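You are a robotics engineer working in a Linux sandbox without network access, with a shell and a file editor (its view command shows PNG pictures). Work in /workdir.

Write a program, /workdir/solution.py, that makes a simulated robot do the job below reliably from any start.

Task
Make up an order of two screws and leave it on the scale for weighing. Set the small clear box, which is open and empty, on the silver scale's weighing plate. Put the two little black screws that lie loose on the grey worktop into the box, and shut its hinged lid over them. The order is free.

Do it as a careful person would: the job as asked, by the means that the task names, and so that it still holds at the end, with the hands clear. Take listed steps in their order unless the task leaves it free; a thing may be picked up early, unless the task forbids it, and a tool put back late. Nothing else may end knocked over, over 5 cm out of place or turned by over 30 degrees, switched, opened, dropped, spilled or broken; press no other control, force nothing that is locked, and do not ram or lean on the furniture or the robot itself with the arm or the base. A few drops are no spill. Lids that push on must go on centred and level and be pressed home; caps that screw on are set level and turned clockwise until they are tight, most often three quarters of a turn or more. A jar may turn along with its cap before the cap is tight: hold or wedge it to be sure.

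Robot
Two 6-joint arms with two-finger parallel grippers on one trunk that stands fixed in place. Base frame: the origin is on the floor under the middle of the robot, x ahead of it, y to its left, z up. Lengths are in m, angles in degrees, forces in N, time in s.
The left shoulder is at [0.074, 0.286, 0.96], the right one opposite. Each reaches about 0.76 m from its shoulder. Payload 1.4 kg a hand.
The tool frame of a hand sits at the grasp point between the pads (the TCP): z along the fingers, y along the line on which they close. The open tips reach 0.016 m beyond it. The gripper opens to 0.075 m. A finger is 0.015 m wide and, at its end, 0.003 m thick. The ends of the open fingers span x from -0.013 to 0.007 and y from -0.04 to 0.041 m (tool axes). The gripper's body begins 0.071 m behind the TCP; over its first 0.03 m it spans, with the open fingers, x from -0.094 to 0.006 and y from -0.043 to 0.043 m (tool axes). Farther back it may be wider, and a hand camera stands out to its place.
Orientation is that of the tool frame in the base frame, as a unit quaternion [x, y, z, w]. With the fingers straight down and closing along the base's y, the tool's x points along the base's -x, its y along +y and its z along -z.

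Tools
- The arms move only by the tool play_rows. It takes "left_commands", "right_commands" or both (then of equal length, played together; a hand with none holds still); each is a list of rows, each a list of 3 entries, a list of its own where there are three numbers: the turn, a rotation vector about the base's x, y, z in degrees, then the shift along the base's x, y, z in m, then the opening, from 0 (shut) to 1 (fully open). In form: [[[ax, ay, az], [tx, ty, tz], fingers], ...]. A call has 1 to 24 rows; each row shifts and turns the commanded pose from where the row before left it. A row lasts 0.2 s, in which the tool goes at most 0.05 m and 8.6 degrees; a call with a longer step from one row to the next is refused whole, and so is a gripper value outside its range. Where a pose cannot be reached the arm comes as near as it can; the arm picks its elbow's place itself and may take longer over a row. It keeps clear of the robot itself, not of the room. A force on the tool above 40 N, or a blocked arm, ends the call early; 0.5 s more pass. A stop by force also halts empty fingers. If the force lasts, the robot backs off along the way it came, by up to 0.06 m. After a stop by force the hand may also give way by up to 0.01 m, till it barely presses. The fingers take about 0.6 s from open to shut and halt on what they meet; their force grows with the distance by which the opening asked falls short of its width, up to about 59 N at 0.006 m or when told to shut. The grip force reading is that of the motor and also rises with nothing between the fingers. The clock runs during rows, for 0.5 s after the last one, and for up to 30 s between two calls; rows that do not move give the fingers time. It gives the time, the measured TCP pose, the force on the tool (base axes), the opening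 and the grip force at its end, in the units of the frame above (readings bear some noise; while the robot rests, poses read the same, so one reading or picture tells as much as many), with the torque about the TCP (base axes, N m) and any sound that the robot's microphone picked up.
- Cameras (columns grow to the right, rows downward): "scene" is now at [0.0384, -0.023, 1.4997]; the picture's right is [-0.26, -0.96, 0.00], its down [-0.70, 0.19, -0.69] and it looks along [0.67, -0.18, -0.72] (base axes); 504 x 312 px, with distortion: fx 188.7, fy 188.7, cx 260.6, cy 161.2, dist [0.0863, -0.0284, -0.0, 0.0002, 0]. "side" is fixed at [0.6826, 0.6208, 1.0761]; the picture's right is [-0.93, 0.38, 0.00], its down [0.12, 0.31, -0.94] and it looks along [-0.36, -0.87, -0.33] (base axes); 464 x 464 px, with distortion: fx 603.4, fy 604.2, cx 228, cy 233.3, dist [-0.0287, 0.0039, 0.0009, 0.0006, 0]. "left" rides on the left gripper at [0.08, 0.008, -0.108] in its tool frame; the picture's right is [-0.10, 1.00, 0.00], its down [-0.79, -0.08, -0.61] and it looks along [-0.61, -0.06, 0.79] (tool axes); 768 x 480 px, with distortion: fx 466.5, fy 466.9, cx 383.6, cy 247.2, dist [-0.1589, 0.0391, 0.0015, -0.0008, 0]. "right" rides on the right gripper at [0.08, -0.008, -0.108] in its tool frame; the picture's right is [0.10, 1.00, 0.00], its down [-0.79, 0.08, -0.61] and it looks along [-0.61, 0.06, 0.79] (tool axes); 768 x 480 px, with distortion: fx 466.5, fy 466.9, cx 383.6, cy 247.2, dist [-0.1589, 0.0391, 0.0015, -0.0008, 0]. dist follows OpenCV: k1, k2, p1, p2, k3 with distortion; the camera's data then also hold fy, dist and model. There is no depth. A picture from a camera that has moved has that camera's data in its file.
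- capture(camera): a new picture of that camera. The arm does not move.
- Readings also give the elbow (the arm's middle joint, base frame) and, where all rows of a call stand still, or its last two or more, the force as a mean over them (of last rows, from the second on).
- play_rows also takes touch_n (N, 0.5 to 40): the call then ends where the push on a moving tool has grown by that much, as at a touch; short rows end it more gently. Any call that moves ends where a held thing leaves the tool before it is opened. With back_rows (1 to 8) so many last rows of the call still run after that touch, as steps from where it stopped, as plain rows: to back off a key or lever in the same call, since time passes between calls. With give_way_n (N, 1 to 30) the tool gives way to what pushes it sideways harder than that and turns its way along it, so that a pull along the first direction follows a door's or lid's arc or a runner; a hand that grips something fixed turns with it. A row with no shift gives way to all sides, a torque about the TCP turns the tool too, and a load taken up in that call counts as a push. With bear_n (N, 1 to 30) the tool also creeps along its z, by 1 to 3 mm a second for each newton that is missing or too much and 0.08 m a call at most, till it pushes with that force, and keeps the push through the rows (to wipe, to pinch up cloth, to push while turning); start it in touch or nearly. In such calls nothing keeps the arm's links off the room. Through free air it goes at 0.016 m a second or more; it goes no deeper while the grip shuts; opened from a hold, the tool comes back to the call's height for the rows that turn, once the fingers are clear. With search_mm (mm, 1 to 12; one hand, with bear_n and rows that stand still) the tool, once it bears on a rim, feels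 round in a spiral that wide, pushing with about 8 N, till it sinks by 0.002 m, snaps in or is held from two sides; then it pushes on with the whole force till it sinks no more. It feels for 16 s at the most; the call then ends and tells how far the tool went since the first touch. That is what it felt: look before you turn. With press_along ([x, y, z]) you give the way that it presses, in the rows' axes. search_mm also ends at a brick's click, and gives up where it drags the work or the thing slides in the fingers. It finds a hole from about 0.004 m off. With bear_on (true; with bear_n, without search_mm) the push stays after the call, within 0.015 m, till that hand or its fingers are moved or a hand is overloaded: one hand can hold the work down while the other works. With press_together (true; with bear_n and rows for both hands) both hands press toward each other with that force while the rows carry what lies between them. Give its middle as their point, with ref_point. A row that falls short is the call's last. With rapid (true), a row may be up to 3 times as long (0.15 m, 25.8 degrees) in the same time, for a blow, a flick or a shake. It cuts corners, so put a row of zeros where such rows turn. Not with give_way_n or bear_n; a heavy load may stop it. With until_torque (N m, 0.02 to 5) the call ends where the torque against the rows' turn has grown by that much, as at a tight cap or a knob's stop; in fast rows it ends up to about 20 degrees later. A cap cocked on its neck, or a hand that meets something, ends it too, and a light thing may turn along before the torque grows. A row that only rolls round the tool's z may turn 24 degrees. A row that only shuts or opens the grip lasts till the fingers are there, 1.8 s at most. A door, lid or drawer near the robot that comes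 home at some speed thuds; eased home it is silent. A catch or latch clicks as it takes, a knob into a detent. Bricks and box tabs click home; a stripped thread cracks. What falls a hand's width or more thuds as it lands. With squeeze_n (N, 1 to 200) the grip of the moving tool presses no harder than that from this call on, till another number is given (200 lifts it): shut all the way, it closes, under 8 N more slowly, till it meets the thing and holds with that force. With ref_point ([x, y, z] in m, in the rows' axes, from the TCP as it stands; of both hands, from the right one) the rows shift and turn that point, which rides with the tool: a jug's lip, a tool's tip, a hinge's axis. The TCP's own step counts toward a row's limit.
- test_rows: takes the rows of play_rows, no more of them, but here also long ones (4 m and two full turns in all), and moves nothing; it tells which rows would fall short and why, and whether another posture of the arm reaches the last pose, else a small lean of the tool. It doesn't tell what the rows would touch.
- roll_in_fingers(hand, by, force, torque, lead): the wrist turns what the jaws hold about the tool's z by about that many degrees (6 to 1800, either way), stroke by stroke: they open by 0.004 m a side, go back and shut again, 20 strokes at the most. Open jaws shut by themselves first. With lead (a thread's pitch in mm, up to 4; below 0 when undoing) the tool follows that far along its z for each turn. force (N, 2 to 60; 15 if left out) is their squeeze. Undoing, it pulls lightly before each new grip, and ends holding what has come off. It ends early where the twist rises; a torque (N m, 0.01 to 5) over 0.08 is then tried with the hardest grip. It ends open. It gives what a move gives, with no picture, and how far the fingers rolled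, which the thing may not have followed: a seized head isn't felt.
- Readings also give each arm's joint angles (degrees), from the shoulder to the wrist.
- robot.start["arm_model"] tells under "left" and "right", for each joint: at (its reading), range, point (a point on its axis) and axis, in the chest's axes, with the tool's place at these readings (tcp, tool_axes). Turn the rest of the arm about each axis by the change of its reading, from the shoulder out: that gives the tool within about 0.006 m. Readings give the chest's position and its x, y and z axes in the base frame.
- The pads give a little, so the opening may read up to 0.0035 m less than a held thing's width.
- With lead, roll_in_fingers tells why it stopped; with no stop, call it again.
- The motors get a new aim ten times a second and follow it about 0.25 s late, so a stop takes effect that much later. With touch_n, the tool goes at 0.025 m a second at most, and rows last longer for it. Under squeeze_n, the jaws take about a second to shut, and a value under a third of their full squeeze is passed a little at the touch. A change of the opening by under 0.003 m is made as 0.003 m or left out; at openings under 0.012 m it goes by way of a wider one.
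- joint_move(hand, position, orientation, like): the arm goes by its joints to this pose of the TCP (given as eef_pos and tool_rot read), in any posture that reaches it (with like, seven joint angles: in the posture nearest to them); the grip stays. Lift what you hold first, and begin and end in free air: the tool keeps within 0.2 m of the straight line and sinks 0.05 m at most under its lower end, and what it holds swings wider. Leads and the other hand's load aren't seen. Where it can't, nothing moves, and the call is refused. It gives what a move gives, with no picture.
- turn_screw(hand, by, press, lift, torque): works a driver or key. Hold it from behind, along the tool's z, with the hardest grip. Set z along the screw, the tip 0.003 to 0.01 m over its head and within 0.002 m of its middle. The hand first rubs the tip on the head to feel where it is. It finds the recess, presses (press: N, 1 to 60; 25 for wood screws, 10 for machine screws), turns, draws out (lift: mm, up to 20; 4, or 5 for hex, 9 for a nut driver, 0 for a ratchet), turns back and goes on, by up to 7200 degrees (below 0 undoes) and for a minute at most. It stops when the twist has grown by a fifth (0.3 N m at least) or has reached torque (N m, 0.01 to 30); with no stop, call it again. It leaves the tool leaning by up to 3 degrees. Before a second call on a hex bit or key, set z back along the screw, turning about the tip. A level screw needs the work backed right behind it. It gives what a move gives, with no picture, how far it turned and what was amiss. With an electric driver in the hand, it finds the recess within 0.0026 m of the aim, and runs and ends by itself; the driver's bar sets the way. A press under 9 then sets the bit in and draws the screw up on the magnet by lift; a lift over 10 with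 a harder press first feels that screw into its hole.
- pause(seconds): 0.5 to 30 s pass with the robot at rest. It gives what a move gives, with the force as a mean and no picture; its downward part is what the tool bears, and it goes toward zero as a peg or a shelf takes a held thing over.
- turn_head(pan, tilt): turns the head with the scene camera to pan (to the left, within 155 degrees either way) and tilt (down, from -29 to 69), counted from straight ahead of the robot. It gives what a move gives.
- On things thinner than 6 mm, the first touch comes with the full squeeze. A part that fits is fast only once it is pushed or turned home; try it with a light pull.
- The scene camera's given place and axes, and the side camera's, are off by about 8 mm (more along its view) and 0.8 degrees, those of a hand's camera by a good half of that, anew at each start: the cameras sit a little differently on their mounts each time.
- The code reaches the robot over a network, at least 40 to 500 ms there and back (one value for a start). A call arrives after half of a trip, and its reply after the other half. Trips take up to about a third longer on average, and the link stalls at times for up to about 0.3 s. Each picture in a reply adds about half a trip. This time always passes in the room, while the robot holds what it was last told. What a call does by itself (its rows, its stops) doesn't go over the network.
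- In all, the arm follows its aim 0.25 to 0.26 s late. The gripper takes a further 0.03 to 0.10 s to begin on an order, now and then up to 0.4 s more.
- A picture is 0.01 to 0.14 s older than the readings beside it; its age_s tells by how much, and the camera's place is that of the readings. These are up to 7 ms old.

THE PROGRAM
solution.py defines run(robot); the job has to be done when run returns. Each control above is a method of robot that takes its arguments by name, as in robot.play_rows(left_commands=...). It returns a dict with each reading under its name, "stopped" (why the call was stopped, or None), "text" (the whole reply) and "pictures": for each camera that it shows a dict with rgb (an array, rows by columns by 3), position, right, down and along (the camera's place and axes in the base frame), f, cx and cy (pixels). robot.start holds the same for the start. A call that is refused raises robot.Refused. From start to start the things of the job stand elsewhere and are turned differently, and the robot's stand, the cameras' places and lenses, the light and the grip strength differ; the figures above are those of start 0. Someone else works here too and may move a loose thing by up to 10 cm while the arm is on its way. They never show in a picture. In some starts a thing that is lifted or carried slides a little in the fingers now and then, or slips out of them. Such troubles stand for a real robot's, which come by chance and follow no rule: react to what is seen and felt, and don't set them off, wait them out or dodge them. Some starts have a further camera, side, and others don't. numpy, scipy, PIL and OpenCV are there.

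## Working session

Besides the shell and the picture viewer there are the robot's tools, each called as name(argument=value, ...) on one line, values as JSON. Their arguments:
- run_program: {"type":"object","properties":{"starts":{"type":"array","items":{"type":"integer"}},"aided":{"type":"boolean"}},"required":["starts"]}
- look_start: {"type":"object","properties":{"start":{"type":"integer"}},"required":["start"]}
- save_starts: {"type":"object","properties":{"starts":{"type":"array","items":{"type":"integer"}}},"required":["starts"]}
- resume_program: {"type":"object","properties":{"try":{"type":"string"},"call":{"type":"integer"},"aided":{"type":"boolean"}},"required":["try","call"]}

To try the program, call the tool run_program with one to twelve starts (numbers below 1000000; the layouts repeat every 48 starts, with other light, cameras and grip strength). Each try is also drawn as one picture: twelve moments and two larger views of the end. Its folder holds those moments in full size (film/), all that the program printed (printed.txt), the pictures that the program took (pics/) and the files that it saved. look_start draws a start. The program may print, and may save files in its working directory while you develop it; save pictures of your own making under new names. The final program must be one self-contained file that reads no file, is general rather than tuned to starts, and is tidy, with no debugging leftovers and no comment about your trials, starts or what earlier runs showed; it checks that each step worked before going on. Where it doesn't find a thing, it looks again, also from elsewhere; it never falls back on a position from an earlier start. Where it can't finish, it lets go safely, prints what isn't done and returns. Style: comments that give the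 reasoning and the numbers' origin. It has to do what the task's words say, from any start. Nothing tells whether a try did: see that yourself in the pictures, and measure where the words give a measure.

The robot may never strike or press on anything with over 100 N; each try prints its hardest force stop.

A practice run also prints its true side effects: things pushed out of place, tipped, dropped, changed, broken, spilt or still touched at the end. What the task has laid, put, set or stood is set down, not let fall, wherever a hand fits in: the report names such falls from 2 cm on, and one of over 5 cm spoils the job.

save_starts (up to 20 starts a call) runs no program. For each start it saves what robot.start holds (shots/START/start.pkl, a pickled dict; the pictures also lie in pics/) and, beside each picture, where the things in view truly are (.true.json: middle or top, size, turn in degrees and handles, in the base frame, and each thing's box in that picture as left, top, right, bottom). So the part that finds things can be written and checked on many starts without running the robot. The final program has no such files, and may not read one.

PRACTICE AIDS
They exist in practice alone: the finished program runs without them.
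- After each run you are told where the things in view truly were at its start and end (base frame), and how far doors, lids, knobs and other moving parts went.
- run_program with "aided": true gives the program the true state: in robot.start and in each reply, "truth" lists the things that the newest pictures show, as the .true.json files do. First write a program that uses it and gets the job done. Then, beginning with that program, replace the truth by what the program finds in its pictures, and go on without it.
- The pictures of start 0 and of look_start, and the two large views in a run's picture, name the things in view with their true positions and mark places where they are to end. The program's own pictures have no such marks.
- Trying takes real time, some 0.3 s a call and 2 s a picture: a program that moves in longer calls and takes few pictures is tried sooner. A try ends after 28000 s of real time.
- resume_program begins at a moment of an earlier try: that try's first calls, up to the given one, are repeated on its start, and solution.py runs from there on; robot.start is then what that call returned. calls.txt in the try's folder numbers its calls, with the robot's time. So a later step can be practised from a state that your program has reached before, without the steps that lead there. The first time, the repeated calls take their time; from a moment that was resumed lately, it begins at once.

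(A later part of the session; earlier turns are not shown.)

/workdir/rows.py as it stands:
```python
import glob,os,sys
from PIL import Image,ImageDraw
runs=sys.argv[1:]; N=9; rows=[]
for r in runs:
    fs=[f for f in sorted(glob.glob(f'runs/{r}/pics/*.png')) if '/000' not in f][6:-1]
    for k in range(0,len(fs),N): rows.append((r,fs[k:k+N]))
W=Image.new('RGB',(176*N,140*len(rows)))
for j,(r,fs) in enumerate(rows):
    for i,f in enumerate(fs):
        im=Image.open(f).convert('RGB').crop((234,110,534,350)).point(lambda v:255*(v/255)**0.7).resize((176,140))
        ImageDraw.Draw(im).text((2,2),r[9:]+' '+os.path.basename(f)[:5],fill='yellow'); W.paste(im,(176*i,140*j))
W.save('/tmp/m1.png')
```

```bash
cd /workdir && python3 - <<'E'
import numpy as np,glob,os
E={331349:((.531,.045,156),(.528,.079),(.521,.054),(.539,.043)),960787:((.613,-.02,20),(.616,-.04),(.627,-.018),(.598,-.027)),
810167:((.521,.059,153),(.528,.073),(.53,.049),(.509,.07)),34559:((.474,.099,-141),(.478,.113),(.483,.112),(.471,.094)),
53599:((.59,.052,-134),(.594,.06),(.591,.061),(.575,.049)),172686:((.508,.048,-136),(.498,.06),(.509,.06),(.506,.036)),
481271:((.521,.056,150),(.528,.073),(.528,.046),(.51,.065)),979421:((.558,.061,30),(.578,.056),(.573,.06),(.55,.049)),
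226445:((.561,.059,32),(.578,.056),(.576,.062),(.551,.048)),116857:((.486,-.094,-149),(.478,-.079),(.492,-.082),(.472,-.098)),
943241:((.586,.036,-139),(.595,.06),(.594,.054),(.57,.033)),527260:((.54,.038,-139),(.528,.048),(.545,.047),(.531,.03))}
for s,(b,p,*sc) in E.items():
    a=np.radians(b[2]); R=np.array([[np.cos(a),-np.sin(a)],[np.sin(a),np.cos(a)]]); c=np.array(b[:2])
    cor=np.array([[i*.0315,j*.0175] for i in(-1,1) for j in(-1,1)])@R.T+c-p
    pics=[os.path.basename(f)[:5] for f in sorted(glob.glob(f'runs/069_start{s}/pics/*.png')) if '/000' not in f]
    print(s,'pan margin mm %.0f'%((.07-abs(cor).max())*1e3),'screws',[np.round((np.array(x)-c)@R*1e3).astype(int).tolist() for x in sc],len(pics),''.join(x[4] for x in pics[6:]),repr(open(f'runs/069_start{s}/printed.txt').read()))
E
python3 rows.py 069_start331349 069_start116857 069_start960787
```

```text
331349 pan margin mm 7 screws [[13, -4], [-8, -1]] 37 rrrrrrrrllllllrllllllllllllllll ''
960787 pan margin mm 23 screws [[14, -3], [-16, -1]] 23 rrrrrrrrllllllrrr ''
810167 pan margin mm 26 screws [[-13, 5], [16, -4]] 22 rrrrrrrrllllllll ''
34559 pan margin mm 23 screws [[-15, -4], [5, 2]] 20 rrrrrrrrllllrr ''
53599 pan margin mm 27 screws [[-7, -6], [13, -9]] 25 rrrrrrrrrrrllllllrr ''
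172686 pan margin mm 24 screws [[-9, -8], [10, 7]] 20 rrrrrrrrllllrr ''
481271 pan margin mm 22 screws [[-11, 5], [14, -2]] 20 rrrrrrrrllllll ''
979421 pan margin mm 14 screws [[12, -8], [-13, -6]] 21 rrrrrrrrlllllrr ''
226445 pan margin mm 17 screws [[14, -5], [-14, -4]] 21 rrrrrrrrrllllrr ''
116857 pan margin mm 24 screws [[-11, -7], [14, -4]] 30 rrrrrrrrrrrrrlllllllllrr ''
943241 pan margin mm 12 screws [[-18, -8], [14, -8]] 23 rrrrrrrrrrlllllrr ''
527260 pan margin mm 23 screws [[-10, -4], [12, 0]] 20 rrrrrrrrllllrr ''
```

View /tmp/m1.png

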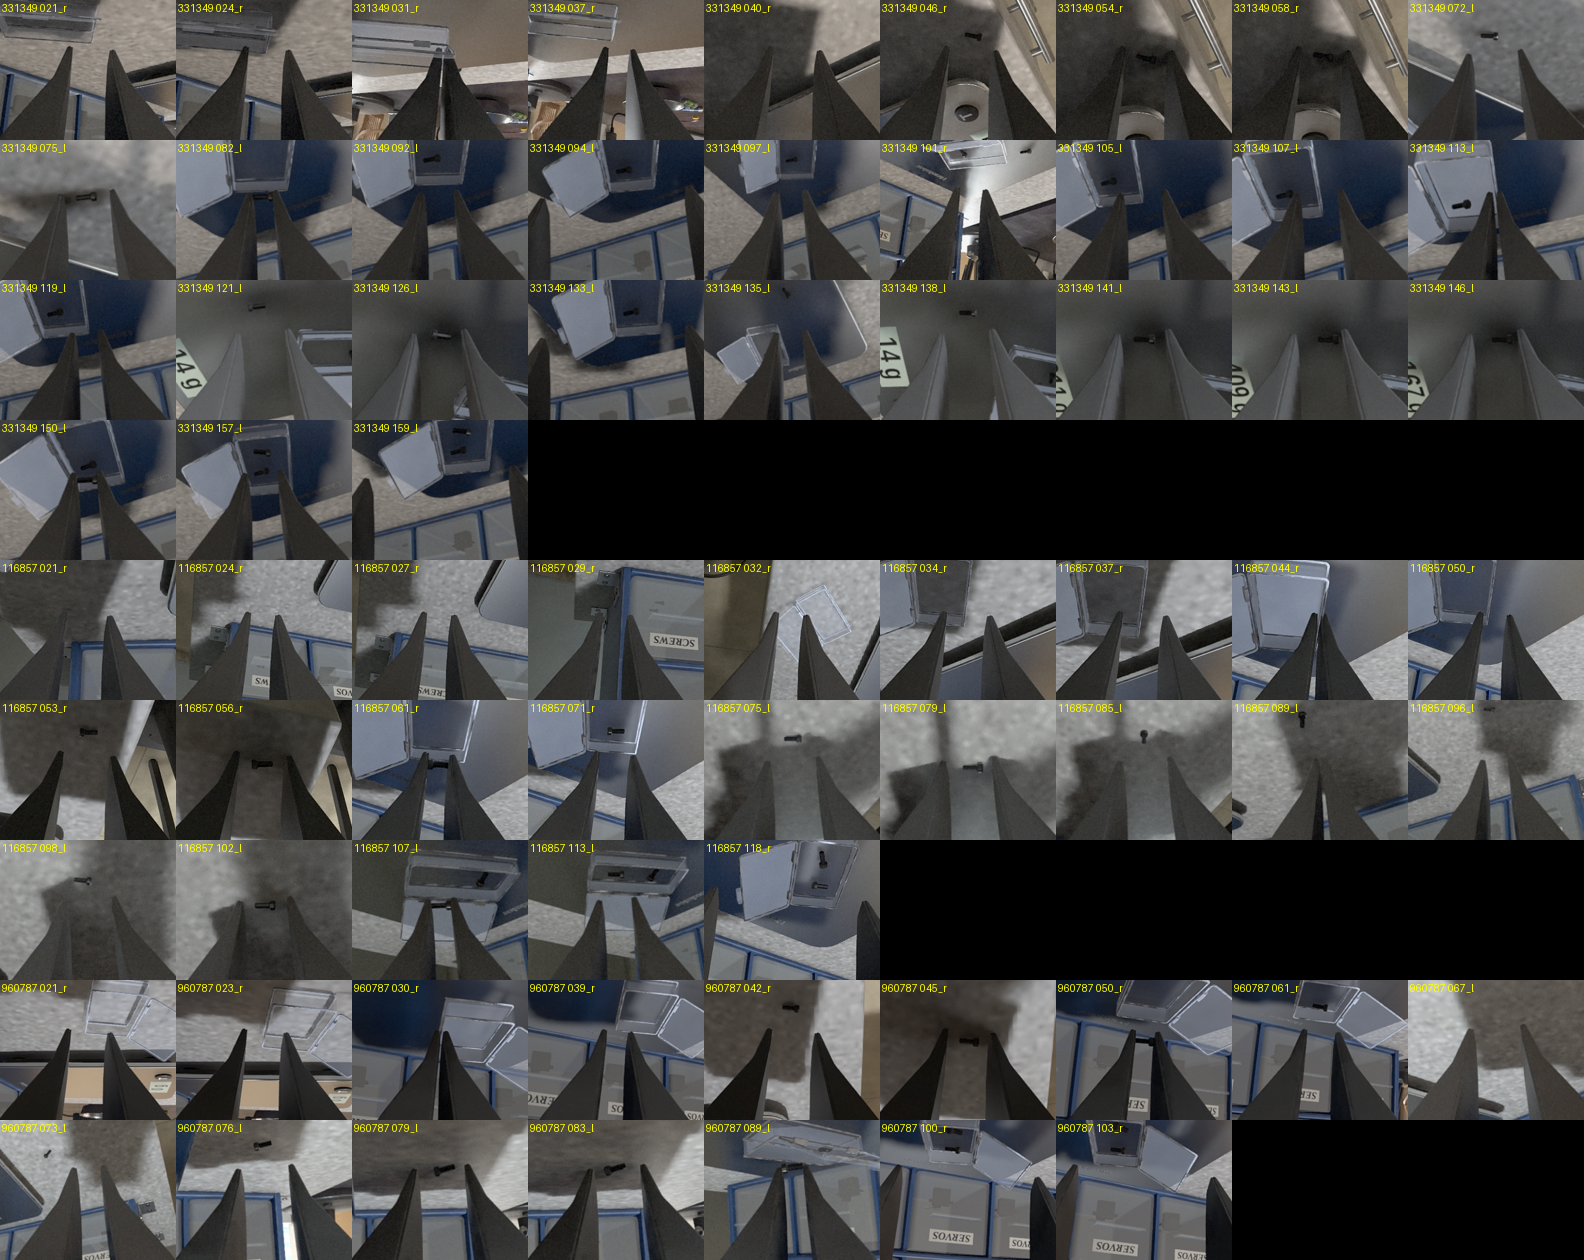

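```bash
cd /workdir && python3 rows.py 069_start53599 069_start810167 069_start943241; cmp solution.py runs/069_start53599/solution.py && cmp solution.py runs/068_start630102/solution.py && echo same file; python3 lint.py; grep -n -i "trial\|start [0-9]\|earlier run\|practice\|debug\|TODO" solution.py
```

```text
same file
unused ['_', 'run']
undefined []
long [] bad ['print(']
```

View /tmp/m1.png

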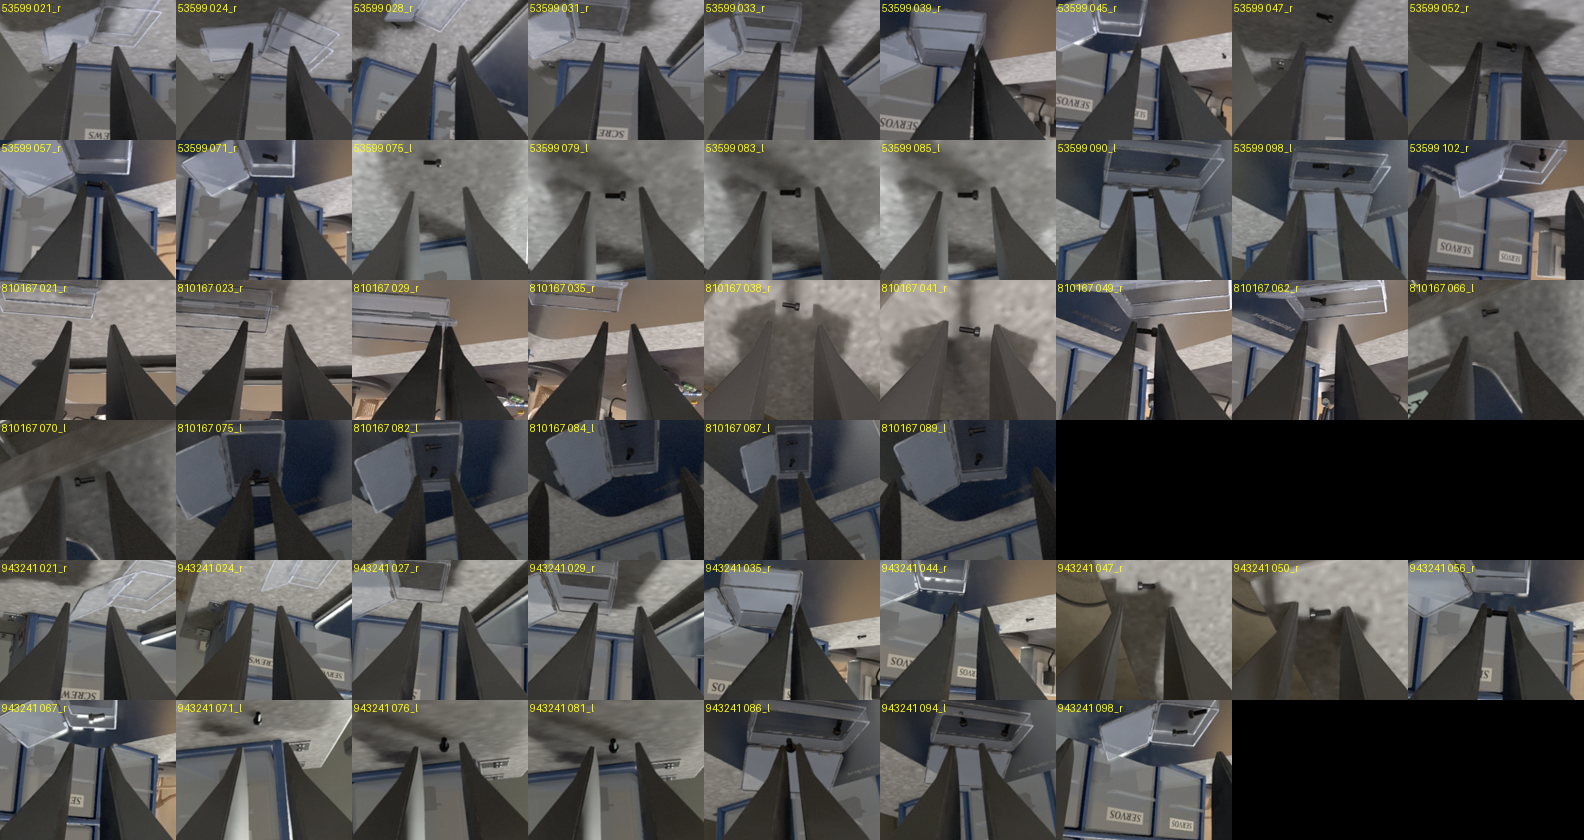

